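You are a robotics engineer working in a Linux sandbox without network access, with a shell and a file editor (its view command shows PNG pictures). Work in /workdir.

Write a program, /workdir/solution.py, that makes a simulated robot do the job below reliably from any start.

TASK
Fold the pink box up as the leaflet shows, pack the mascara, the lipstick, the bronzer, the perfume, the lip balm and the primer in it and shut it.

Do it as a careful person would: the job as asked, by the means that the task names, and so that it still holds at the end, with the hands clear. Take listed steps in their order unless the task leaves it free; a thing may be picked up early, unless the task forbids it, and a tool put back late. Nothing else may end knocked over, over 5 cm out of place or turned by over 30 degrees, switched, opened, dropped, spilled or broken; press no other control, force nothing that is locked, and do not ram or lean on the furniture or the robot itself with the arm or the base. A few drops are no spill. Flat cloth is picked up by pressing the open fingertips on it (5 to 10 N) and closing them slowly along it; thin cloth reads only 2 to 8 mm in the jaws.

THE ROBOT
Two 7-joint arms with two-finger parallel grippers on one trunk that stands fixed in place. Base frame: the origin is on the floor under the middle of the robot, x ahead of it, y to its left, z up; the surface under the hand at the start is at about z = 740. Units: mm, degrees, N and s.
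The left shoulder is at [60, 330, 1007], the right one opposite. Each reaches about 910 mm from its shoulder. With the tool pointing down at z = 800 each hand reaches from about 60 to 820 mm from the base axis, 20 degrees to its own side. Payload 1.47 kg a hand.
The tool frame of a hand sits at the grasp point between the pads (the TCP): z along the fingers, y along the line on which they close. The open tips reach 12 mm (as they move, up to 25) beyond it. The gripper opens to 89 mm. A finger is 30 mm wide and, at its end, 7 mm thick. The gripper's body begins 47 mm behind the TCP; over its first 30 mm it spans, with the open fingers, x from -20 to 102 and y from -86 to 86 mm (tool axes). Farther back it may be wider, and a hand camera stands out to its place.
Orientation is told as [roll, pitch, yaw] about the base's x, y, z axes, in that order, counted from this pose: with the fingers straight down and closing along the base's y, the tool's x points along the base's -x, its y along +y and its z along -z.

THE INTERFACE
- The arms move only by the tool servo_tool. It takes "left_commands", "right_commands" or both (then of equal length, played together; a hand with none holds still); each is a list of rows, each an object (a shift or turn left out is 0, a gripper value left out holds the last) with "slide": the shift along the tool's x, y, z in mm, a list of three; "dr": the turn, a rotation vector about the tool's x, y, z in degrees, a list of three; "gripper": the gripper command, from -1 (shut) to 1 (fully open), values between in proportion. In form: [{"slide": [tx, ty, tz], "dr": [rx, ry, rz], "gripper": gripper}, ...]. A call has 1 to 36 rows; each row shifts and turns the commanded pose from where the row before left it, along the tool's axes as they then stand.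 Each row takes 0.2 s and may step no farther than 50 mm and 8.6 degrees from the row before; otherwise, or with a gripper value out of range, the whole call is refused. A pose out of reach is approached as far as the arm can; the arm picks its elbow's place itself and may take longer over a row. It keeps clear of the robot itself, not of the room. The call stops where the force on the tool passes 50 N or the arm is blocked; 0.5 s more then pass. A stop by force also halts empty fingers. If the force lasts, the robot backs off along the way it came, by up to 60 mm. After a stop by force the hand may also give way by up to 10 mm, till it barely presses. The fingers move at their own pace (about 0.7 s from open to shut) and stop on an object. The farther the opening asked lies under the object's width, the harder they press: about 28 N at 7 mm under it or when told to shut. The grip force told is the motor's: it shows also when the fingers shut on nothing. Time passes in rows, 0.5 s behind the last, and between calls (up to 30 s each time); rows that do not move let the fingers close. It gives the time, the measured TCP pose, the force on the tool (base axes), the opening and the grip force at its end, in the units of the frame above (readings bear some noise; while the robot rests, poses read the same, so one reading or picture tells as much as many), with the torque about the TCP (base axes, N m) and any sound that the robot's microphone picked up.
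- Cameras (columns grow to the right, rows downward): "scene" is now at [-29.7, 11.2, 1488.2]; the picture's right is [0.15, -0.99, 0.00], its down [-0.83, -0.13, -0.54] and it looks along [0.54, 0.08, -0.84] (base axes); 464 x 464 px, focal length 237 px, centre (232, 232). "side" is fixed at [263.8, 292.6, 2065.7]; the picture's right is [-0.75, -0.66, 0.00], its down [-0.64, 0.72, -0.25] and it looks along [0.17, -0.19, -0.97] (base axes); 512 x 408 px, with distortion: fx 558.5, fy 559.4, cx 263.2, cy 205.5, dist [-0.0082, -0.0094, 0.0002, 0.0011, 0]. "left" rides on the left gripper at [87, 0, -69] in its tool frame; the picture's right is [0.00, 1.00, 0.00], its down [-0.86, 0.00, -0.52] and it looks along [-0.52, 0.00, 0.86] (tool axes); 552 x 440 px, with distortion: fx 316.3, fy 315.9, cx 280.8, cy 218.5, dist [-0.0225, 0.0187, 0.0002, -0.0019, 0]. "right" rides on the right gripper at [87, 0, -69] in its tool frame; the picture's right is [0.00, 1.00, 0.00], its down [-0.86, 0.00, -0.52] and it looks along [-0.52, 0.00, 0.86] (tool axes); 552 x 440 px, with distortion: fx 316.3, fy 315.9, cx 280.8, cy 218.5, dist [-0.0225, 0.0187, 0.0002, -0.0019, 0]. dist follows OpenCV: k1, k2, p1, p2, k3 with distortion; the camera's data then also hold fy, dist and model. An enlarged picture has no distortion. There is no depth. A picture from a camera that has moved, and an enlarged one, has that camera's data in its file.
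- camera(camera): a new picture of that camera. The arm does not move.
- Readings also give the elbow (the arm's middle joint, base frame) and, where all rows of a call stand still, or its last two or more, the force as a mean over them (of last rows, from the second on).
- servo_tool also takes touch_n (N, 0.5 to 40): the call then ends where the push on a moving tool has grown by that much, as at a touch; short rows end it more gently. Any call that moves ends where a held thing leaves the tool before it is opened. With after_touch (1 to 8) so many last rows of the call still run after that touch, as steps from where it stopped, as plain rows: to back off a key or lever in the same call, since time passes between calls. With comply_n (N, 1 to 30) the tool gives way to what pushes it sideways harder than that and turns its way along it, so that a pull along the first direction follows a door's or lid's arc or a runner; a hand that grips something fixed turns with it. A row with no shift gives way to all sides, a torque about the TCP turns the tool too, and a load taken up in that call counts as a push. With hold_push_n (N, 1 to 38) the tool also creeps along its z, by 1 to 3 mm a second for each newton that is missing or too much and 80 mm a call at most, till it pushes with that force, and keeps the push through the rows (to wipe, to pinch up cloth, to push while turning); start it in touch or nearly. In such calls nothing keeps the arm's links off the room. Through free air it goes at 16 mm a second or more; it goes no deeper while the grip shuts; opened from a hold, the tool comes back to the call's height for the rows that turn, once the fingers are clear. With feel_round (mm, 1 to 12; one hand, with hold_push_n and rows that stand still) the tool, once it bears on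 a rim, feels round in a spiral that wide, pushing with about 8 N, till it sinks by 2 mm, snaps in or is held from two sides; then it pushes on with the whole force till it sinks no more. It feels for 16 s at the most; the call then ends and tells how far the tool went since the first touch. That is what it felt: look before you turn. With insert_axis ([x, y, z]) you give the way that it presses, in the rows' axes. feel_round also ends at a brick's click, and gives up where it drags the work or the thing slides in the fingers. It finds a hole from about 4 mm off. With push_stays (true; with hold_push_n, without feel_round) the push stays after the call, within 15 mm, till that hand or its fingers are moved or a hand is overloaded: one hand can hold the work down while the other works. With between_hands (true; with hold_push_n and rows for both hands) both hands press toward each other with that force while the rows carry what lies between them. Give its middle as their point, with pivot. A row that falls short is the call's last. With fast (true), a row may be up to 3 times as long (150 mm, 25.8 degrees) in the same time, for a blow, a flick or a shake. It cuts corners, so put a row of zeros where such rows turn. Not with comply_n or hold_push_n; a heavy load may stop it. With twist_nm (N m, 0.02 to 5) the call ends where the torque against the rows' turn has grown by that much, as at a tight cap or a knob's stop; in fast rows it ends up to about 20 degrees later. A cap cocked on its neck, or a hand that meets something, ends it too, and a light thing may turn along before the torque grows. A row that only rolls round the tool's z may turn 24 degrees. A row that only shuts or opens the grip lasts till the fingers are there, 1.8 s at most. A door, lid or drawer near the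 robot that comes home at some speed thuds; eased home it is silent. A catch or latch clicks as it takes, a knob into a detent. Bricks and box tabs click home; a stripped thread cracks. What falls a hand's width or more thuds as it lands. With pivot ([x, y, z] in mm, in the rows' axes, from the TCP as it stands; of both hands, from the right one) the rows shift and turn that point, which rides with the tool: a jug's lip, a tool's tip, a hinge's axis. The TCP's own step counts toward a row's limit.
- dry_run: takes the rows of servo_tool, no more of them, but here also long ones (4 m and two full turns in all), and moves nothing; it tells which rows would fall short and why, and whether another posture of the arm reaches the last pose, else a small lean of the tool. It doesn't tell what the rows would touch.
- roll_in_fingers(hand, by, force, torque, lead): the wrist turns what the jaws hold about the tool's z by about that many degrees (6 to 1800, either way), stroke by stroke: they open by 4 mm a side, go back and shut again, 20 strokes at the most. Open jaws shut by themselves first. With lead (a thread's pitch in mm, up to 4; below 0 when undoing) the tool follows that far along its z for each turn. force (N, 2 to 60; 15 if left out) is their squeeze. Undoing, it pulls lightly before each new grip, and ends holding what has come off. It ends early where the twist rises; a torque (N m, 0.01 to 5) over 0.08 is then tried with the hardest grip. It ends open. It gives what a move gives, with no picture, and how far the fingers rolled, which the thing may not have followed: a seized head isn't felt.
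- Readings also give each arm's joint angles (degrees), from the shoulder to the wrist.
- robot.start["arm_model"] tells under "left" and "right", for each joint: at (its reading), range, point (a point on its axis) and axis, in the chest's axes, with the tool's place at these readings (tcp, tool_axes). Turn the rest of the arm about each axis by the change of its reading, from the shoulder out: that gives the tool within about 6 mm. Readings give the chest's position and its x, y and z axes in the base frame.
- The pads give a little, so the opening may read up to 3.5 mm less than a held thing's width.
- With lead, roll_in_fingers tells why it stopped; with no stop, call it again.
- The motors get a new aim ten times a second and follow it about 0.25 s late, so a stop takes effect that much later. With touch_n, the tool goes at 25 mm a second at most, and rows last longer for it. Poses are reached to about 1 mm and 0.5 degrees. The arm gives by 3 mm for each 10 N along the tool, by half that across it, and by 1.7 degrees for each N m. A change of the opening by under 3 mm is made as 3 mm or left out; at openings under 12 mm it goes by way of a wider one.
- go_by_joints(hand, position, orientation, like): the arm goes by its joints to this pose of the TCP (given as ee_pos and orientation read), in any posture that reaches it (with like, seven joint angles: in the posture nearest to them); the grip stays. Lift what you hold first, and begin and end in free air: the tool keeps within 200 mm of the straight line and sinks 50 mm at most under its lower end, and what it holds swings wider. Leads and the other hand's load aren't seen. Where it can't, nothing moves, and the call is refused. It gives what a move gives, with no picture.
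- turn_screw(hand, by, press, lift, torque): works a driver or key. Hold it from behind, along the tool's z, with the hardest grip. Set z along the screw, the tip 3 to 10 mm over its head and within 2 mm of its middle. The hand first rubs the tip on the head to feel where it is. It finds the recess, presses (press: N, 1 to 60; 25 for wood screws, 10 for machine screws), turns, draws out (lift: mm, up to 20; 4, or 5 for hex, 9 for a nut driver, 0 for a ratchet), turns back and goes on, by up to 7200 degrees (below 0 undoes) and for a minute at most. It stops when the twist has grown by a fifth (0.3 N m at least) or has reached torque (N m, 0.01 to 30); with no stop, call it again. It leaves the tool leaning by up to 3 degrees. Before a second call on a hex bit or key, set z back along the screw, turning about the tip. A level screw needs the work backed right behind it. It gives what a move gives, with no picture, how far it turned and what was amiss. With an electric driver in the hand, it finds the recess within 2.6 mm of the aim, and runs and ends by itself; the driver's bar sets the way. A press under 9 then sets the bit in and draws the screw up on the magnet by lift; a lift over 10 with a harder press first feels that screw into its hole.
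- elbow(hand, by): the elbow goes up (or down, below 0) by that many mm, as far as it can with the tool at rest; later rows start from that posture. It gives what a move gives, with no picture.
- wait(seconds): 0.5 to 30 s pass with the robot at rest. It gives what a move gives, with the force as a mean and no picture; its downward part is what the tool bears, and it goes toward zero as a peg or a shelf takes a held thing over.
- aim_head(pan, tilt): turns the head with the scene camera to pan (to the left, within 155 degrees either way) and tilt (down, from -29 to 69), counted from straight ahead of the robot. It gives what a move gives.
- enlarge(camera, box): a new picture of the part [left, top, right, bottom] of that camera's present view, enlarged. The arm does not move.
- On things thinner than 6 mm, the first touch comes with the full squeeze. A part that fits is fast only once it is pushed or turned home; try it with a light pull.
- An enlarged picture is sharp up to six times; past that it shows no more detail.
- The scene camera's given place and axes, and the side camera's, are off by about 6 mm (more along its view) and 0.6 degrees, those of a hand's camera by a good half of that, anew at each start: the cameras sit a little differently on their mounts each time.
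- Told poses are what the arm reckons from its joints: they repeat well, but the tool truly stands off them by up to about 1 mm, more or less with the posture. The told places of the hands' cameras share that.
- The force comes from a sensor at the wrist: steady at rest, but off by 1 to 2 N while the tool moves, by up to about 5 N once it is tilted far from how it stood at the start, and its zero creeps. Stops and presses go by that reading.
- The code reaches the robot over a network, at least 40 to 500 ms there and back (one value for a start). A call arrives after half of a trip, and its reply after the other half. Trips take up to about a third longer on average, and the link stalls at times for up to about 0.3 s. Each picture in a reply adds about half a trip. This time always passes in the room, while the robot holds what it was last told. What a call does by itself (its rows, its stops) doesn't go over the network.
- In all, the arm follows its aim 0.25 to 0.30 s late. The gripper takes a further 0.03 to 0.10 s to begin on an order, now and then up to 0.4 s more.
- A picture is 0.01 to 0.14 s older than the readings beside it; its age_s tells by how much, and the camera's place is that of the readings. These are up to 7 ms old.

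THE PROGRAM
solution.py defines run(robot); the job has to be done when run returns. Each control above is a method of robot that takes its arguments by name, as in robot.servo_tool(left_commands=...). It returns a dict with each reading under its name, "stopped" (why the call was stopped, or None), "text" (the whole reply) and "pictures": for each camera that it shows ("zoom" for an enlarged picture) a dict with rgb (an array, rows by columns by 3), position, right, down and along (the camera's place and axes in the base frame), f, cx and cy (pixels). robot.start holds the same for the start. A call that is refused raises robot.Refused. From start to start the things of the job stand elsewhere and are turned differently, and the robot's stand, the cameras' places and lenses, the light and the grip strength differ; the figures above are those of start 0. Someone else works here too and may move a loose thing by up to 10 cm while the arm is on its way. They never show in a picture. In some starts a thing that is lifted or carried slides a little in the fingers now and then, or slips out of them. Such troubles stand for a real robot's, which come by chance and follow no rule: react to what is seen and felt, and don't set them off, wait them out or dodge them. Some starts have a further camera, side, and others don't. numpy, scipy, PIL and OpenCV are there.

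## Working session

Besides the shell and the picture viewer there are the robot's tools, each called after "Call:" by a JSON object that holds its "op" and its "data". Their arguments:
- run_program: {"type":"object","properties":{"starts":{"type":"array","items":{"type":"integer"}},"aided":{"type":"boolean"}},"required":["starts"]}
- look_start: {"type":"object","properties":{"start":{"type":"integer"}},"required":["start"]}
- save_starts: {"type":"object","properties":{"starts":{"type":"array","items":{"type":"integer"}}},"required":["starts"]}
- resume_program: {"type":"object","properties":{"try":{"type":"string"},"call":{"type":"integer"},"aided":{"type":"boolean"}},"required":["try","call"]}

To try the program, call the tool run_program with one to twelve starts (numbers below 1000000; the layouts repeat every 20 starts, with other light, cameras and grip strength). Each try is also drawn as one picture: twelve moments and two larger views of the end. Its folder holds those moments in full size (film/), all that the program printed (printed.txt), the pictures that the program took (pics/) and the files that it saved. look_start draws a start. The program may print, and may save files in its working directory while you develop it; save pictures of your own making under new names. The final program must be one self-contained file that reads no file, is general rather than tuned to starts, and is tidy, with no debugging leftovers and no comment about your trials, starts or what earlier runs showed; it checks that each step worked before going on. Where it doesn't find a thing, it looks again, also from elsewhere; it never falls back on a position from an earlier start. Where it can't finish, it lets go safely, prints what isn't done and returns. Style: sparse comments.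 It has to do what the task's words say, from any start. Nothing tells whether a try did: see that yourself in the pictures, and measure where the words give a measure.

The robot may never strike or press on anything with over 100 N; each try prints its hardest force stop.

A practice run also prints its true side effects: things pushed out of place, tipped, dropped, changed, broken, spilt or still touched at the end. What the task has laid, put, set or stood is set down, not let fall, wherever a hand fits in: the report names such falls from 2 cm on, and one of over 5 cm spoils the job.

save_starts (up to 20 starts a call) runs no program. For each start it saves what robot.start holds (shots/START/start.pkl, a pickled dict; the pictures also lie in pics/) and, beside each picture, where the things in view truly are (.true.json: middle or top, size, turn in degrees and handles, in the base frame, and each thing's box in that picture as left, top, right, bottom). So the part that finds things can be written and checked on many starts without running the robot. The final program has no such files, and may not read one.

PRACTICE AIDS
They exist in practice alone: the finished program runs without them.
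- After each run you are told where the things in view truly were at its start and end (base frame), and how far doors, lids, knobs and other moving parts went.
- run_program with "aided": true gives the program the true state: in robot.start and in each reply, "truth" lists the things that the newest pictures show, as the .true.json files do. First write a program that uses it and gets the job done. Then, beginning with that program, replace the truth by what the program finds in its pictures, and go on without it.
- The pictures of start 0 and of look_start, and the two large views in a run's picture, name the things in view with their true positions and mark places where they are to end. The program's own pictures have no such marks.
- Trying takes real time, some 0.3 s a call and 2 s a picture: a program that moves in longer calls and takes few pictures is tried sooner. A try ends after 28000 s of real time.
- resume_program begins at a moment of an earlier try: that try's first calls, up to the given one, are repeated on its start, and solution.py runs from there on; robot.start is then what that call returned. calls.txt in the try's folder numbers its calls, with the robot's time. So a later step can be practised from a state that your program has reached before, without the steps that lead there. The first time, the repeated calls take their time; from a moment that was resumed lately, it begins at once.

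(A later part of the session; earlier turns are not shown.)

View /workdir/pics/m.png

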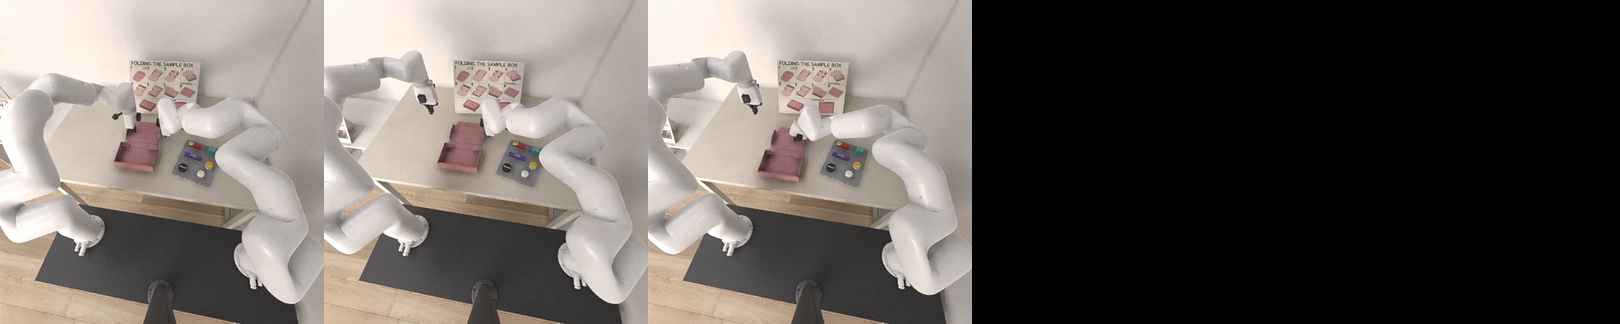

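```bash
cd /workdir; ls; ls dev tools; cat dev/core.py; cat dev/dbg.py
```

```text
__pycache__
dev
pics
runs
shots
solution.py
start0
tools
dev:
core.py
dbg.py
e1.py
e10.py
e11.py
e12.py
e2.py
e3.py
e4.py
e5.py
e6.py
e7.py
e8.py
e9.py
fold.py
fold_old.txt
lib0.py

tools:
last.sh
mk.sh
mont.py
ov.py
rect.py
res.sh
top.py
import re

import numpy as np
import cv2
from scipy.spatial.transform import Rotation

TABLE = 740.0
CARD = 3.0
R_DOWN = np.diag([-1.0, 1.0, -1.0])
UP = np.array([0.0, 0.0, 1.0])


class Failed(Exception):
    pass


def vec(*a):
    return np.array(a, float)


def sin(deg):
    return np.sin(np.radians(deg))


def cos(deg):
    return np.cos(np.radians(deg))


def norm(a):
    return float(np.linalg.norm(a))


def wrap(deg):
    return (deg + 180.0) % 360.0 - 180.0


def turn(rotvec):
    return Rotation.from_rotvec(rotvec, degrees=True).as_matrix()


def spin(deg):
    return turn([0.0, 0.0, deg])


def reach(width):
    """How far the fingertips stand beyond the TCP at this opening."""
    return np.sqrt(56.7 ** 2 - ((width - 17.0) / 2) ** 2) - 31.6


class Pose:
    """TCP position, unwrapped yaw, the lean of the hand's top (degrees along x, y) and the opening."""

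    def __init__(self, p, yaw, lean=(0, 0), width=0.0):
        self.p, self.yaw, self.lean, self.width = np.array(p, float), float(yaw), np.array(lean[:2], float), float(width)

    @property
    def axes(self):
        return turn([-self.lean[1], self.lean[0], 0.0]) @ spin(self.yaw) @ R_DOWN

    def tip(self, side=0):
        return self.p + self.axes @ vec(0, side * self.width / 2, reach(self.width))

    def shifted(self, d):
        return Pose(self.p + d, self.yaw, self.lean, self.width)

    def opened(self, width):
        return Pose(self.p, self.yaw, self.lean, width)

    def toward(self, other, t):
        return Pose(self.p + t * (other.p - self.p), self.yaw + t * (other.yaw - self.yaw),
                    self.lean + t * (other.lean - self.lean), other.width)


class Hand:
    def __init__(self, cell, name):
        self.cell, self.name = cell, name
        self.sign = 1 if name == "left" else -1
        self.zero = np.zeros(3)
        self.aim = None
        self.aim = self.pose

    def read(self, what):
        return self.cell.state[f"{self.name}_{what}"]

    @property
    def pose(self):
        p = np.array(self.read("ee_pos"), float)
        R = Rotation.from_euler("xyz", self.read("orientation"), degrees=True).as_matrix()
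        top = R[:, 2]
        lean = top[:2] / max(norm(top[:2]), 1e-9) * np.degrees(np.arccos(np.clip(top[2], -1, 1)))
        flat = turn([-lean[1], lean[0], 0.0]).T @ R
        yaw = np.degrees(np.arctan2(flat[1, 0], flat[0, 0]))
        near = self.aim.yaw if self.aim else self.sign * (165 + self.read("joint angles")[6])
        return Pose(p, near + wrap(yaw - near), lean, self.read("grip_width"))

    @property
    def force(self):
        return np.array(self.read("wrist_force"), float) - self.zero

    def tare(self):
        self.zero = np.array(self.read("wrist_force"), float)

    def sync(self):
        self.aim = self.pose.opened(self.aim.width)

    def split(self, way, step):
        out, last = [], self.aim
        for goal in way:
            angle = abs(goal.yaw - last.yaw) + norm(goal.lean - last.lean)
            n = int(max(1, np.ceil(norm(goal.p - last.p) / step - 1e-6), np.ceil(angle / 8.4)))
            out += [last.toward(goal, (i + 1) / n) for i in range(n)]
            last = goal
        return out

    def rows(self, poses):
        out, last = [], self.aim
        for q in poses:
            R = last.axes
            out.append({"slide": (R.T @ (q.p - last.p)).tolist(),
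                        "dr": Rotation.from_matrix(R.T @ q.axes).as_rotvec(degrees=True).tolist(),
                        "gripper": float(np.clip(q.width / 44.5 - 1, -1, 1))})
            last = q
        return out

    def move(self, *way, step=40.0, **options):
        return self.cell.play({self: self.split(way, step)}, **options)

    def shift(self, d, **options):
        return self.move(self.aim.shifted(d), **options)

    def press(self, d, force, most, first=0.0, stiffness=2.0):
        """Go along d, by the given way at most, till the steady push there is about the force."""
        gone, step = 0.0, first
        while True:
            if step:
                self.shift(step * d, step=2.5)
                gone += step
            missing = force + self.force @ d
            if missing < 1.0:
                return True
            step = min(most - gone, 4.0, max(missing / stiffness, 2.0 if missing > force - 1.0 else 0.0))
            if step < 0.2:
                return False

    def arrive(self, goal, within=0.6, most=25.0):
        """Make up for the arm's give until the tool really stands at the goal."""
        for _ in range(4):
            miss = goal.p - self.pose.p
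            if norm(miss) < within or norm(self.force) > most:
                break
            self.shift(miss * min(1.0, 6.0 / norm(miss)), step=3.0)


class Cell:
    def __init__(self, robot):
        self.robot, self.state = robot, robot.start
        self.left, self.right = Hand(self, "left"), Hand(self, "right")

    def play(self, plan, carrying=False, **options):
        """Run the hands through their lists of poses; gives the reason of a stop, if any."""
        count, first = max(len(poses) for poses in plan.values()), 0
        while first < count:
            last = min(first + 36, count)
            part = {hand: (poses + [poses[-1]] * count)[first:last] for hand, poses in plan.items()}
            self.state = self.robot.servo_tool(**{f"{hand.name}_commands": hand.rows(poses) for hand, poses in part.items()}, **options)
            stopped, text = self.state["stopped"], self.state["text"]
            short = "out of reach" in text
            note(self)
            for hand in (self.left, self.right):
                if hand in part:
                    hand.aim = part[hand][-1]
                if stopped or short or hand not in part or "hold_push_n" in options:
                    hand.sync()
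            if short and not stopped:
                raise Failed("a pose is out of reach")
            if stopped and (carrying or "held thing" not in stopped):
                return stopped
            if stopped:
                row = re.search(r"in row (\d+)", text)
                done = first + (int(row.group(1)) - 1 if row else last - first - 1)
                plan = {hand: hand.split(poses[min(done, len(poses) - 1):][:1], 10.0) + poses[done + 1:] for hand, poses in plan.items()}
                count, last = max(len(poses) for poses in plan.values()), 0
            first = last
        return None


class Frame:
    """The box's frame: u from its front to its lid, v to the left, z above the table."""

    def __init__(self, x, y, yaw):
        self.origin, self.yaw = vec(x, y, TABLE), float(yaw)

    def toward(self, other, t):
        return Frame(*(self.origin + t * (other.origin - self.origin))[:2], self.yaw + t * (other.yaw - self.yaw))

    def way(self, d):
        return spin(self.yaw) @ vec(*d, *[0] * (3 - len(d)))

    def world(self, q):
        return self.origin + self.way(q)

    def local(self, p):
        return spin(-self.yaw) @ (p - self.origin)

    def pose(self, q, yaw, width=0.0, side=0, lean=(0, 0)):
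        """The pose with the end of one pad's inner face (side +-1), or the middle of both (0), at q."""
        pose = Pose((0, 0, 0), yaw + self.yaw, self.way(lean), width)
        return pose.shifted(self.world(q) - pose.tip(side))

np.set_printoptions(suppress=True, precision=1)
NCALL = [0]
def log(*a):
    with open('log.txt', 'a') as f: print(*a, file=f)
def note(cell):
    t = cell.state['text']
    extra = [l for l in t.split('\n') if not l.startswith(('clock', 'left_', 'right_', 'chest', 'head', 'stops so', 'left joints', 'right joints')) and 'changed by as much as was asked' not in l]
    if extra: log('   #', ' | '.join(e[:160] for e in extra))
SH = {'right': 'R', 'left': 'L', 'back': 'b', 'front': 'f'}
def angles(r):
    return ' '.join('%s=%.0f' % (''.join(SH.get(w, w) for w in t['name'][9:].split()), t['now']) for t in sorted(r.get('truth', []), key=lambda t: t['name']) if 'now' in t)
def boxof(r):
    return [(t['centre'], t['yaw'], t['tilt']) for t in r.get('truth', []) if t['name'] == 'pink box']
def pinhole(cam, P):
    d = np.asarray(P, float) - np.array(cam['position'])
    z = d @ np.array(cam['along'])
    return np.stack([cam['cx'] + cam['f'] * (d @ np.array(cam['right'])) / z, cam['cy'] + cam.get('fy', cam['f']) * (d @ np.array(cam['down'])) / z], -1)
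CAMS = {}
def peek(job, tag='', at=(0, 0, 20), half=45, cam='scene'):
    robot = job.cell.robot
    if cam in ('left', 'right'):
        r = robot.camera(camera=cam)
    else:
        if cam not in CAMS: CAMS[cam] = robot.start['pictures'].get(cam) or robot.camera(camera=cam)['pictures'][cam]
        u, v = pinhole(CAMS[cam], job.box.world(at))
        r = robot.enlarge(camera=cam, box=[int(u - half), int(v - half), int(u + half), int(v + half)])
    log('SEE', tag, 't=%.0f' % job.cell.state['clock'], angles(r), boxof(r))
    return r
def true_frame(r):
    for t in r.get('truth', []):
        if t['name'] == 'pink box':
            c = t['centre']; yaw = t['yaw'] + 90
            for s in r['truth']:
                if s['name'] in ('pink box front wall', 'pink box back wall'):
                    a = np.array(s['axis']); a = a * np.sign(a[1]); yaw = (yaw + 2 * np.degrees(np.arctan2(-a[0], a[1]))) / 3; break
            return Frame(c[0], c[1], yaw)
def show(job, hand, tag='', side=0):
    log(tag, hand.name[0], 'tip', job.box.local(hand.pose.tip(side)), 'F', spin(-job.box.yaw) @ hand.force, 'w', hand.read('grip_width'), hand.read('gripper_force'))

def retruth(job):
    r = job.cell.robot.camera(camera='scene'); f = true_frame(r)
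    if f is None: f = true_frame(job.cell.robot.camera(camera='side'))
    log('FRAME', job.box and (job.box.origin[:2], round(job.box.yaw, 1)), '->', f.origin[:2], round(f.yaw, 1), angles(r))
    job.box = f
    if job.holder: job.anchor = job.holder.pose

def resume(robot, frame, holder=None, lw=0, rw=0):
    job = Job(robot); job.box = frame
    job.left.aim.width, job.right.aim.width = lw, rw
    log('RESUME yaws', job.left.aim.yaw, job.right.aim.yaw)
    if holder:
        job.holder = getattr(job, holder); job.anchor = job.holder.pose
    return job
```

```bash
cd /workdir; cat dev/fold.py; echo -------; cat dev/e9.py; echo -------; cat dev/e10.py; echo ------; cat dev/e12.py; cat tools/mk.sh tools/res.sh
```

```text
SAFE = 110.0
FACE, PAD = 15.5, 6.5


class Job:
    def __init__(self, robot):
        self.cell = Cell(robot)
        self.left, self.right = self.cell.left, self.cell.right
        self.box = None
        self.holder, self.anchor = None, None

    def travel(self, hand, goal, height=SAFE):
        """Up, across and down to the goal, with the fingertips over the given height on the way."""
        hand.sync()
        def over(pose):
            return pose.shifted(UP * max(0.0, TABLE + height - pose.tip()[2]))
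        way = [over(hand.aim)] * 2 if hand.aim.tip()[2] < TABLE + height - 1 else []
        way.append(over(goal))
        guard = goal.shifted(UP * max(0.0, TABLE + min(height, 65) - goal.tip()[2]))
        if hand.move(*way, way[-1], guard, guard):
            raise Failed(f"the {hand.name} hand met something on its way")
        hand.sync()
        if norm(hand.aim.p - guard.p) > 1.5:
            hand.move(guard, guard)
        hand.tare()
        if norm(guard.p - goal.p) > 0.5 and hand.move(goal, step=5.0, touch_n=5):
            show(self, hand, 'came down')
            raise Failed(f"the {hand.name} hand came down on something")

    def park(self, hand, height=SAFE):
        self.travel(hand, Pose((400, 420 if hand.sign > 0 else -200, TABLE + 160), hand.aim.yaw, width=hand.aim.width), height)

    def hold(self, hand, u, v, yaw, force=32.0, width=0.0, lean=(0, 0), level=CARD, height=SAFE):
        self.travel(hand, self.box.pose((u, v, level + 7), yaw, width, lean=lean), height)
        self.bear_down(hand, force)

    def hold_wall(self, hand, u, force=30.0):
        """Pinch the side wall upright and hold the bottom down beside it."""
        s = hand.sign
        def astride(v, width):
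            return self.box.pose((u, s * v, CARD + 7), s * 180, width)
        self.travel(hand, astride(114, 60))
        hand.move(astride(110, 44), astride(106, 28), astride(103, 16), *[astride(101, 0)] * 3)
        show(self, hand, 'pinched')
        self.bear_down(hand, force)

    def bear_down(self, hand, force):
        if not hand.press(-UP, 4.0, 14.0, 8.5, 3.3):
            raise Failed("there is nothing to hold down")
        self.holder, self.anchor = hand, hand.pose
        axis = hand.aim.axes.T @ -UP
        self.cell.play({hand: [hand.aim] * 4}, hold_push_n=force, push_stays=True, insert_axis=axis.tolist(), comply_n=2)
        self.follow()
        show(self, hand, 'hold')

    def follow(self):
        """The box slides on the table before it slides under the holding fingers."""
        if self.holder:
            now = self.holder.pose
            at = self.box.local(self.anchor.tip())
            self.box.yaw += now.yaw - self.anchor.yaw
            self.box.origin[:2] += (now.tip() - self.box.world(at))[:2]
            self.anchor = now

    def let_go(self):
        hand, self.holder = self.holder, None
        hand.sync()
        if hand.read("grip_width") > 2:
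            for _ in range(4):
                if hand.force[2] < 4:
                    break
                hand.shift(hand.force[2] / 3.5 * UP, step=3.0)
            hand.move(*[hand.aim.opened(26)] * 4)
        hand.move(hand.aim.shifted(12 * UP), hand.aim.shifted(18 * UP), hand.aim.shifted(30 * UP), step=6.0)

    def lean(self, hand, u, v):
        """The lean toward the robot that brings the place within the hand's reach."""
        far = norm(self.box.world((u, v))[:2] - vec(60, 330 * hand.sign))
        return vec(-max(0.0, far - 678) / 3.6, 0)

    def slide(self, way):
        """Drag the flat blank through the frames, with a hand on each side wall."""
        hands = (self.left, self.right)
        def on(frame, hand, z):
            return frame.pose((0, hand.sign * 120, z), hand.sign * 180)
        level = {}
        for hand in hands:
            self.travel(hand, on(self.box, hand, CARD + 7))
        for hand in hands:
            if not hand.press(-UP, 4.0, 14.0, 8.5, 3.3):
                raise Failed("the blank is not there")
            level[hand] = hand.pose.tip()[2] - TABLE - 3.5
        plan, last = {hand: [on(self.box, hand, level[hand])] * 3 for hand in hands}, self.box
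        for goal in way:
            n = int(1 + (norm(goal.origin - last.origin) + 2.2 * abs(goal.yaw - last.yaw)) // 9)
            for t in np.linspace(0, 1, n + 1)[1:]:
                for hand in hands:
                    plan[hand].append(on(last.toward(goal, t), hand, level[hand]))
            last = goal
        self.cell.play(plan)
        for hand in hands: show(self, hand, 'slid')
        self.cell.play({hand: [on(last, hand, z) for z in (3, 8, 30)] for hand in hands})
        self.box = last

    def raise_edge(self, hand, hinge, out, length, yaw, squeeze=12.0, lean=(0, 0)):
        """Raise a flat panel to 45 degrees by friction on its cut edge. Gives how the fingers' leading corner is placed from there on."""
        hinge, out = vec(*hinge, 0), vec(*out, 0)
        def corner(r, z, yaw=yaw):
            across = abs(out @ vec(cos(yaw), sin(yaw), 0))
            return self.box.pose(hinge + out * (r + FACE * across + PAD * np.sqrt(1 - across ** 2)) + z * UP, yaw, lean=lean)
        for attempt in range(4):
            self.follow()
            self.travel(hand, corner(length + 6, 7), SAFE if attempt == 0 else 60)
            hand.press(-UP, 2.0, 9.0, 7.0, 3.3)
            show(self, hand, 'table')
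            inward = -self.box.way(out)
            hand.shift(9 * inward, step=2.5)
            for _ in range(8):
                down = max(0.0, hand.force[2])
                missing = squeeze + attempt + hand.force @ inward + 0.7 * down
                if missing < 1.5:
                    break
                hand.shift(min(4.0, missing / 2.2) * inward + max(0.0, down - 2.0) / 4.5 * UP, step=2.0)
            self.follow()
            show(self, hand, 'edge')
            felt = (self.box.local(hand.pose.tip()) - hinge) @ out - FACE - length
            log('felt', felt)
            if abs(felt) < 7:
                give = hand.aim.p - corner(length + felt, 0).p
                hand.move(*[corner(felt + length * cos(a), length * sin(a)).shifted(give) for a in np.linspace(0, 45, 6 + int(length / 6))[1:]])
                show(self, hand, 'lifted')
                if norm(hand.force) > 1.8:
                    return lambda r, z, yaw=yaw, slack=0.0: corner(r + felt, z, yaw).shifted(give * slack)
            hand.shift(10 * UP - 10 * inward, step=5.0)
        raise Failed("a panel would not come up")

    def crease(self, hand, hinge, out, length, yaw, angle, squeeze=12.0, lean=(0, 0)):
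        """Raise a flat panel and bend it over to the angle, as it springs back by half."""
        corner = self.raise_edge(hand, hinge, out, length, yaw, squeeze, lean)
        def behind(a):
            r = np.interp(a, [50, 90, 135, 160], [length, length - 12, length - 12, length - 4])
            z = r * sin(a) + CARD / 2 * (1 - cos(a))
            return corner(r * cos(a) + CARD / 2 * sin(a), z, slack=np.interp(a, [50, 90], [1, 0]))
        hand.move(*[behind(a) for a in np.arange(50, min(angle, 150) + 1, 5)], step=8.0)
        show(self, hand, 'over'); peek(self, 'over', (*hinge, 10))
        for a in range(160, angle + 1, 10):
            hand.move(behind(a - 5), behind(a), step=8.0)
            show(self, hand, 'over %d' % a); peek(self, 'over', (*hinge, 10))
        hand.move(*[behind(a) for a in np.linspace(angle, 90, 7)[1:]], corner(length, length - 8), step=8.0)
        peek(self, 'free', (*hinge, 10))

    def fold_ear(self, s, end, angle=180):
        hand = self.left if s > 0 else self.right
        hinge = vec(end * 68.7, s * 104, 11)
        def finger(a, gap=0.0):
            along, normal = vec(end * cos(a), -s * sin(a), 0), vec(end * sin(a), s * cos(a), 0)
            size = max(FACE * abs(normal[1]) + PAD * abs(normal[0]), 8 * abs(normal[1]) + 13 * abs(normal[0]))
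            return self.box.pose(hinge + np.interp(a, [0, 90], [30, 36]) * along + (CARD / 2 + size + gap) * normal, s * 270)
        self.follow()
        self.travel(hand, finger(-10, 22), 75)
        hand.move(*[finger(a) for a in np.linspace(-10, angle, 20)], step=10.0)
        show(self, hand, 'ear'); peek(self, 'ear', hinge)
        hand.move(*[finger(a) for a in np.linspace(angle, 75, 7)[1:]], step=16.0)
        peek(self, 'ear free', hinge)

    def straighten(self, hand):
        s = hand.sign
        self.travel(hand, self.box.pose((0, s * 150, 22), s * 270), 75)
        hand.move(self.box.pose((0, s * 117.5, 22), s * 270), step=8.0)
        hand.move(self.box.pose((0, s * 140, 22), s * 270), step=8.0)

    def raise_front(self):
        hand = self.left
        corner = self.raise_edge(hand, (-72, -40), (-1, 0), 89.0, 180, 10.0)
        def lift(a):
            z = np.interp(a, [45, 65], [89, 74]) * sin(a) + CARD / 2 * (1 - cos(a))
            return corner(89 * cos(a) + CARD / 2, z, slack=np.interp(a, [45, 65], [1, 0]))
        hand.move(*[lift(a) for a in (50, 55, 60, 65)], step=8.0)
        show(self, hand, 'up'); peek(self, 'up', cam='left')
        hand.move(corner(60, 52), corner(85, 30), corner(100, 22), step=12.0)
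        peek(self, 'free', cam='left')

    def roll_front(self):
        """One finger rolls the strip over the ears while the other keeps the left side upright."""
        hand, width = self.left, 86.0
        def fingers(u, z, v_outer, z_outer):
            lean = np.degrees(np.arcsin((z - z_outer) / width))
            return self.box.pose((u, v_outer, z_outer), 180, width, -1, (0, lean))
        def stage(tag, way, hand=hand):
            hand.move(*[fingers(*q) for q in way], step=6.0); self.follow(); show(self, hand, tag, 1); peek(self, tag, cam=hand.name)
        self.follow()
        self.travel(hand, fingers(-188, 14, 128, 10), 60)
        stage('up', [(-163, 16, 128, 10), (-148, 38, 128, 20), (-128, 58, 128, 28), (-105, 69, 128, 32), (-80, 73, 126, 34)])
        stage('side', [(-74, 73, 112, 34), (-68, 72, 99, 33)])
        stage('55', [(-60, 70, 99, 32), (-50, 68, 99, 30)])
        stage('75', [(-40, 63, 99, 28), (-30, 55, 99, 25)])
        stage('95', [(-24, 47, 99, 22), (-21, 41, 99, 20)])
        if hand.force[2] > 22: return
        stage('120', [(-22, 34, 99, 18), (-24, 28, 99, 16)])
        if hand.force[2] > 22: return
        stage('150', [(-28, 21, 99, 14), (-33, 16, 99, 12)])
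        stage('170', [(-39, 12, 99, 11), (-45, 10, 99, 10)])
        stage('180', [(-50, 10, 99, 10)])
        stage('190', [(-55, 10, 99, 10)])
-------

ITEMS = {"mascara": (19, 90, 19, (36, 40)), "lipstick": (20, 90, 20, (36, -50)), "bronzer": (48, None, 18, (-18, -64)),
         "perfume": (42, 0, 26, (-18, -15)), "lip balm": (36, None, 20, (-18, 28)), "primer": (34, None, 24, (-18, 71))}
PITCH = 14.0
WORLD = Frame(0, 0, 0)

def pack(job, name, xy, yaw):
    width, across, height, slot = ITEMS[name]
    R = job.right
    psi = -150 + wrap(2 * ((yaw + across - 90 if across is not None else yaw) + 150)) / 2
    grasp = WORLD.pose((*xy, 8 + 7), psi, width, lean=(PITCH * cos(psi), PITCH * sin(psi)))
    job.travel(R, grasp.opened(width + 26), 85)
    R.move(*[grasp.opened(width - 9)] * 2)
    log(name, 'grip', R.read('grip_width'), R.read('gripper_force'))
    place = job.box.pose((*slot, CARD + 7), -90, width, lean=(0, -PITCH)).opened(width - 9)
    up = lambda p, z: p.shifted(UP * z)
    gate = job.box.pose((-5, -215, 70), -90, width, lean=(0, -PITCH)).opened(width - 9)
    log(R.move(up(R.aim, 55), up(R.aim, 55), gate, up(place, 60), up(place, 60), up(place, 55), step=25.0, carrying=True))
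    R.tare()
    log(R.move(up(place, -4), step=5.0, touch_n=3, carrying=True))
    log('down', job.box.local(R.pose.p) - job.box.local(place.p), R.force)
    R.move(*[R.aim.opened(width + 7)] * 2)
    R.move(up(R.aim, 20), up(R.aim, 65), up(R.aim, 65), step=15.0)
    R.move(gate.opened(width + 7))

def run(robot):
    job = resume(robot, Frame(451, 223, 3), 'right', 0, 0)
    L, R = job.left, job.right
    job.let_go()
    job.travel(L, Pose((500, 480, 950), 180), 200)
    job.travel(R, job.box.pose((0, -101, 25), -180, 30), 100)
    R.move(*[R.aim.opened(0)] * 3)
    R.shift(vec(-51, 0, 0), step=10.0)
    R.move(*[R.aim.opened(30)] * 3)
    job.park(R)
    retruth(job)
    at = {"mascara": (505, -78), "lipstick": (582, -86), "bronzer": (425, -30), "perfume": (558, -177), "lip balm": (460, -163), "primer": (398, -122)}
    for name in ITEMS:
        pack(job, name, at[name], -105)
    job.park(R)
    retruth(job)
    peek(job, 'packed', (0, 0, 20), 45)
-------

def run(robot):
    job = resume(robot, Frame(399, 223, 2.9), None, 0, 41)
    L, R = job.left, job.right
    def corner(r, z, lean=0):
        return job.box.pose((71.5 + r + FACE, 40, z + 6.5 * sin(lean)), 180, lean=(0, lean))
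    def lid(b, along=118):
        return corner(along * cos(b) + 1.5 * sin(b), 44 + along * sin(b) - 1.5 * cos(b), 10)
    job.travel(R, job.box.pose((-73, -52, 54), 0, lean=(-20, -10)), 90)
    R.press(-UP, 10, 14, 5, 3.3)
    job.holder, job.anchor = R, R.pose
    show(job, R, 'horn'); retruth(job); show(job, R, 'horn')
    job.travel(L, corner(140, 100), 190)
    L.tare()
    L.move(corner(118, 108), corner(100, 126), corner(60, 153), corner(30, 161), corner(0, 158), corner(-25, 152, 5), step=10.0)
    show(job, L, 'up'); peek(job, 'up', (20, 0, 60), 50)
    for b in (115, 130, 145, 158, 164, 168, 172):
        L.move(lid(b), step=8.0); show(job, L, 'lid %d' % b); show(job, R, ''); peek(job, 'lid', (0, 0, 40), 45, 'right')
        if norm(L.force) > 12: return
    R.sync()
    R.move(R.aim.shifted(job.box.way((-3, 0, 8))), R.aim.shifted(job.box.way((-40, -30, 25))), step=8.0)
    for b in (175, 178, 180, 181, 182, 183):
        L.move(lid(b), step=3.0); show(job, L, 'lid %d' % b); peek(job, 'lid', (0, 0, 40), 45, 'right')
        if norm(L.force) > 25: break
    L.shift(40 * UP, step=4.0)
    peek(job, 'free', (0, 0, 40), 45)
    robot.wait(seconds=10)
    peek(job, 'free', (0, 0, 40), 45)
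------

def run(robot):
    job = resume(robot, Frame(455, 221, 0.7), 'left', 0, 0)
    L, R = job.left, job.right
    job.let_go()
    job.travel(L, job.box.pose((200, 200, 120), 180))
    retruth(job)
    job.travel(R, job.box.pose((0, -101, 25), -180, 30), 100)
    R.move(*[R.aim.opened(0)] * 3)
    R.shift(vec(-53, 0, 0), step=10.0)
    R.move(*[R.aim.opened(30)] * 3)
    job.box.origin[0] -= 53
    job.hold(R, 190, -30, -180, lean=(-12, -20), level=CARD + 2)
    retruth(job)
    job.crease(L, (247, 30), (1, 0), 33, 180, 95, lean=job.lean(L, 300, 30) + (0, 10))
    job.let_go()
    job.travel(L, job.box.pose((300, 40, 60), 180), 60)
    job.hold(R, -20, -30, 0, lean=(-22, -8), level=CARD + 7)
    retruth(job)
    def corner(r, z):
        return job.box.pose((71.5 + r + FACE, 10, z), 180)
    job.travel(L, corner(205, 4), 60)
    L.move(corner(180, 4), step=5); show(job, L, 'flap')
    L.press(job.box.way((-1, 0)), 11, 12); show(job, L, 'squeezed'); peek(job, 'squeezed', (200, 0, 20), 50)
    give = L.aim.p - corner(177, 0).p; give[2] = 0
    def at(a):
        r = np.interp(a, [45, 60, 75, 90, 105, 120, 130], [177, 175, 170, 160, 152, 148, 146])
        return corner(r * cos(a), r * sin(a) + np.interp(a, [0, 45], [4, 0])).shifted(give * np.interp(a, [45, 65], [1, 0]))
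    for a in (15, 30, 45, 60, 75, 90, 103):
        L.move(at(a - 12), at(a - 9), at(a - 6), at(a - 3), at(a), step=10.0); job.follow(); show(job, L, 'arc %d' % a); peek(job, 'arc', (100, 0, 80), 60)
    L.move(*[at(b).shifted(job.box.way((8, 0, 0))) for b in range(a, 54, -10)], corner(160, 130), step=15.0)
    peek(job, 'free', (80, 0, 80), 60)
    job.let_go()
    job.park(R)
    retruth(job)
#!/bin/bash
cd /workdir; cat dev/core.py dev/dbg.py $(ls dev/vision.py 2>/dev/null) dev/fold.py dev/$1.py > solution.py; python3 -m py_compile solution.py
#!/bin/bash
cd /workdir; d=$(tools/last.sh); echo $d; cat $(find $d -name log.txt); grep -a -A12 Traceback $d/printed.txt
rm -f pics/m.png; f=$(ls $d/pics/*.png 2>/dev/null| grep -v 000_); [ -n "$f" ] && python3 tools/mont.py pics/m.png ${1:-4} ${2:-0.8} $f
```

View /workdir/pics/leaf.png

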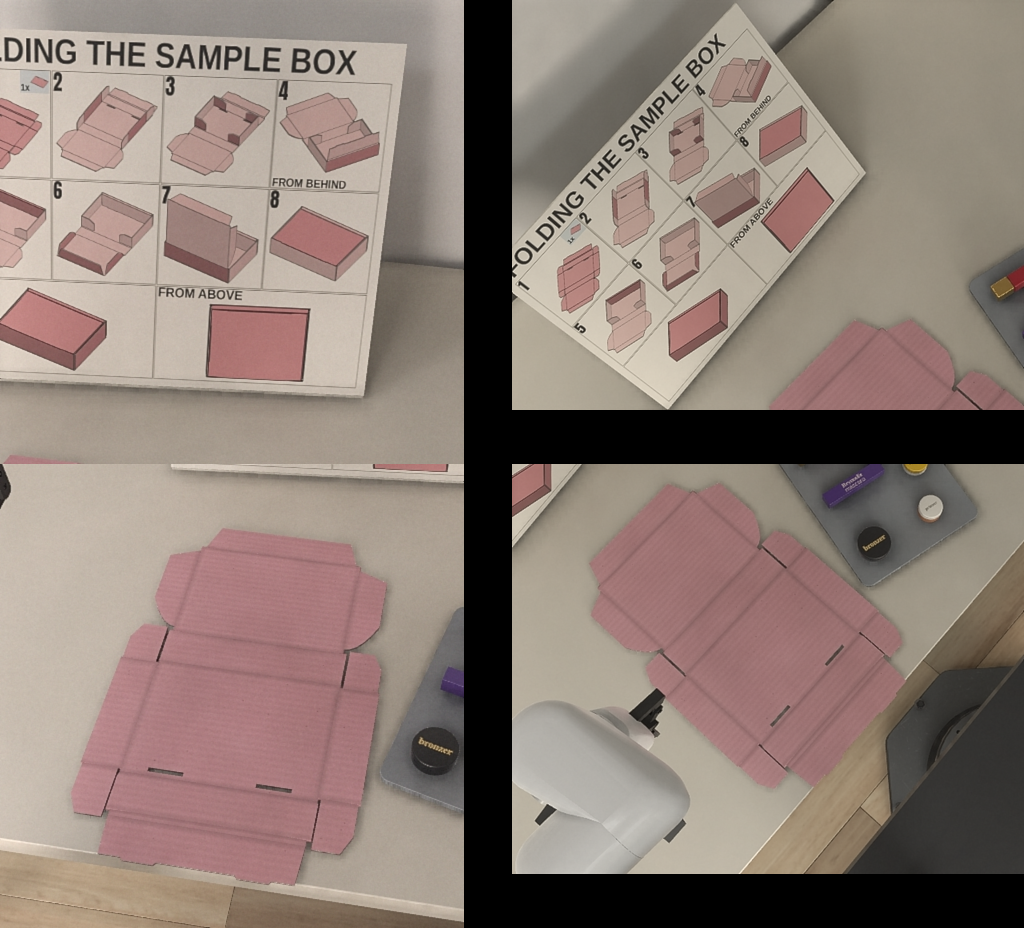

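```bash
cd /workdir; ls runs | tail -20; cat runs/055_start0/printed.txt | tail -40; python3 -c "
import json
t=json.load(open('shots/0/pics/000_scene.true.json'))
print(type(t))
for x in (t if isinstance(t,list) else t.get('things',t)): print(x)
"
```

```text
036_start0
037_start0
038_start0
039_start0
040_start0
041_start0
042_start0
043_start0
044_start0
045_start0
046_start0
047_start0
048_start0
049_start0
050_start0
051_start0
052_start0
053_start0
054_start0
055_start0
Traceback (most recent call last):
  File "solution.py", line 482, in run
    job.crease(L, (247, 30), (1, 0), 33, 180, 95, lean=job.lean(L, 300, 30) + (0, 10))
    ~~~~~~~~~~^^^^^^^^^^^^^^^^^^^^^^^^^^^^^^^^^^^^^^^^^^^^^^^^^^^^^^^^^^^^^^^^^^^^^^^^
  File "solution.py", line 402, in crease
    corner = self.raise_edge(hand, hinge, out, length, yaw, squeeze, lean)
  File "solution.py", line 398, in raise_edge
    raise Failed("a panel would not come up")
<run_path>.Failed: a panel would not come up
<class 'dict'>
{'name': 'pink box', 'centre': [430.0, 180.0, 741.0], 'size': [203.0, 143.0, 3.0], 'yaw': -91.0, 'tilt': 0, 'foot_top_z': [740.0, 743.0], 'box': [174, 215, 236, 254]}
{'name': 'mascara', 'centre': [505.0, -78.0, 757.0], 'size': [96.0, 19.0, 19.0], 'yaw': -105.0, 'tilt': 0, 'foot_top_z': [748.0, 767.0], 'box': [263, 217, 290, 232]}
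{'name': 'pink box inside', 'top': [431.0, 180.0, 743.0], 'size': [176.0, 106.0], 'yaw': -91.0}
{'name': 'lipstick', 'centre': [582.0, -86.0, 758.0], 'size': [72.0, 20.0, 20.0], 'yaw': -105.0, 'tilt': 0, 'foot_top_z': [748.0, 768.0], 'box': [270, 203, 289, 215]}
{'name': 'bronzer', 'centre': [425.0, -30.0, 757.0], 'size': [48.0, 48.0, 18.0], 'yaw': -105.0, 'tilt': 0, 'foot_top_z': [748.0, 766.0], 'box': [255, 234, 269, 247]}
{'name': 'perfume', 'centre': [558.0, -177.0, 761.0], 'size': [42.0, 34.0, 26.0], 'yaw': -105.0, 'tilt': 0, 'foot_top_z': [748.0, 774.0], 'box': [296, 209, 310, 223]}
{'name': 'lip balm', 'centre': [460.0, -163.0, 758.0], 'size': [36.0, 36.0, 20.0], 'yaw': -105.0, 'tilt': 0, 'foot_top_z': [748.0, 768.0], 'box': [294, 232, 305, 243]}
{'name': 'primer', 'centre': [398.0, -122.0, 760.0], 'size': [34.0, 34.0, 24.0], 'yaw': -105.0, 'tilt': 0, 'foot_top_z': [748.0, 772.0], 'box': [282, 244, 293, 256]}
{'name': 'pink box right side', 'centre': [428.0, 57.0, 741.0], 'moves': 'turns', 'axis': [-1.0, 0.01, 0.0], 'pivot': [429.0, 79.0, 741.0], 'now': 0.0, 'shut_open': [90.0, 0.0], 'box': [229, 223, 246, 256]}
{'name': 'pink box back wall', 'centre': [523.0, 179.0, 741.0], 'moves': 'turns', 'axis': [-0.01, -1.0, 0.0], 'pivot': [501.0, 179.0, 741.0], 'now': -0.0, 'shut_open': [90.0, 0.0], 'box': [185, 207, 237, 222]}
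{'name': 'pink box right back ear', 'centre': [521.0, 56.0, 741.0], 'handles': [[539.0, 60.0, 741.0]], 'moves': 'turns', 'axis': [-0.01, -1.0, 0.0], 'pivot': [497.0, 56.0, 741.0], 'now': 0.0, 'shut_open': [90.0, 0.0], 'box': [236, 213, 247, 224]}
{'name': 'pink box front wall', 'centre': [336.0, 181.0, 741.0], 'moves': 'turns', 'axis': [0.01, 1.0, 0.0], 'pivot': [358.0, 181.0, 741.0], 'now': -0.0, 'shut_open': [90.0, 0.0], 'box': [170, 246, 229, 266]}
{'name': 'pink box right front ear', 'centre': [333.0, 58.0, 741.0], 'handles': [[312.0, 62.0, 741.0]], 'moves': 'turns', 'axis': [0.01, 1.0, 0.0], 'pivot': [360.0, 57.0, 741.0], 'now': 0.0, 'shut_open': [90.0, 0.0], 'box': [227, 254, 240, 270]}
{'name': 'pink box wall top', 'centre': [311.0, 181.0, 741.0], 'moves': 'turns', 'axis': [0.01, 1.0, 0.0], 'pivot': [315.0, 181.0, 741.0], 'now': -0.0, 'shut_open': [90.0, 0.0], 'box': [170, 257, 226, 268]}
{'name': 'small work board', 'centre': [486.0, -104.0, 744.0], 'size': [200.0, 250.0, 8.0], 'yaw': -105.0, 'tilt': 0, 'foot_top_z': [740.0, 748.0], 'box': [246, 200, 316, 268]}
{'name': 'pink box inner wall', 'centre': [287.0, 181.0, 741.0], 'handles': [[274.0, 182.0, 741.0]], 'moves': 'turns', 'axis': [0.01, 1.0, 0.0], 'pivot': [308.0, 181.0, 741.0], 'now': -0.0, 'shut_open': [90.0, 0.0], 'box': [167, 258, 225, 278]}
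```

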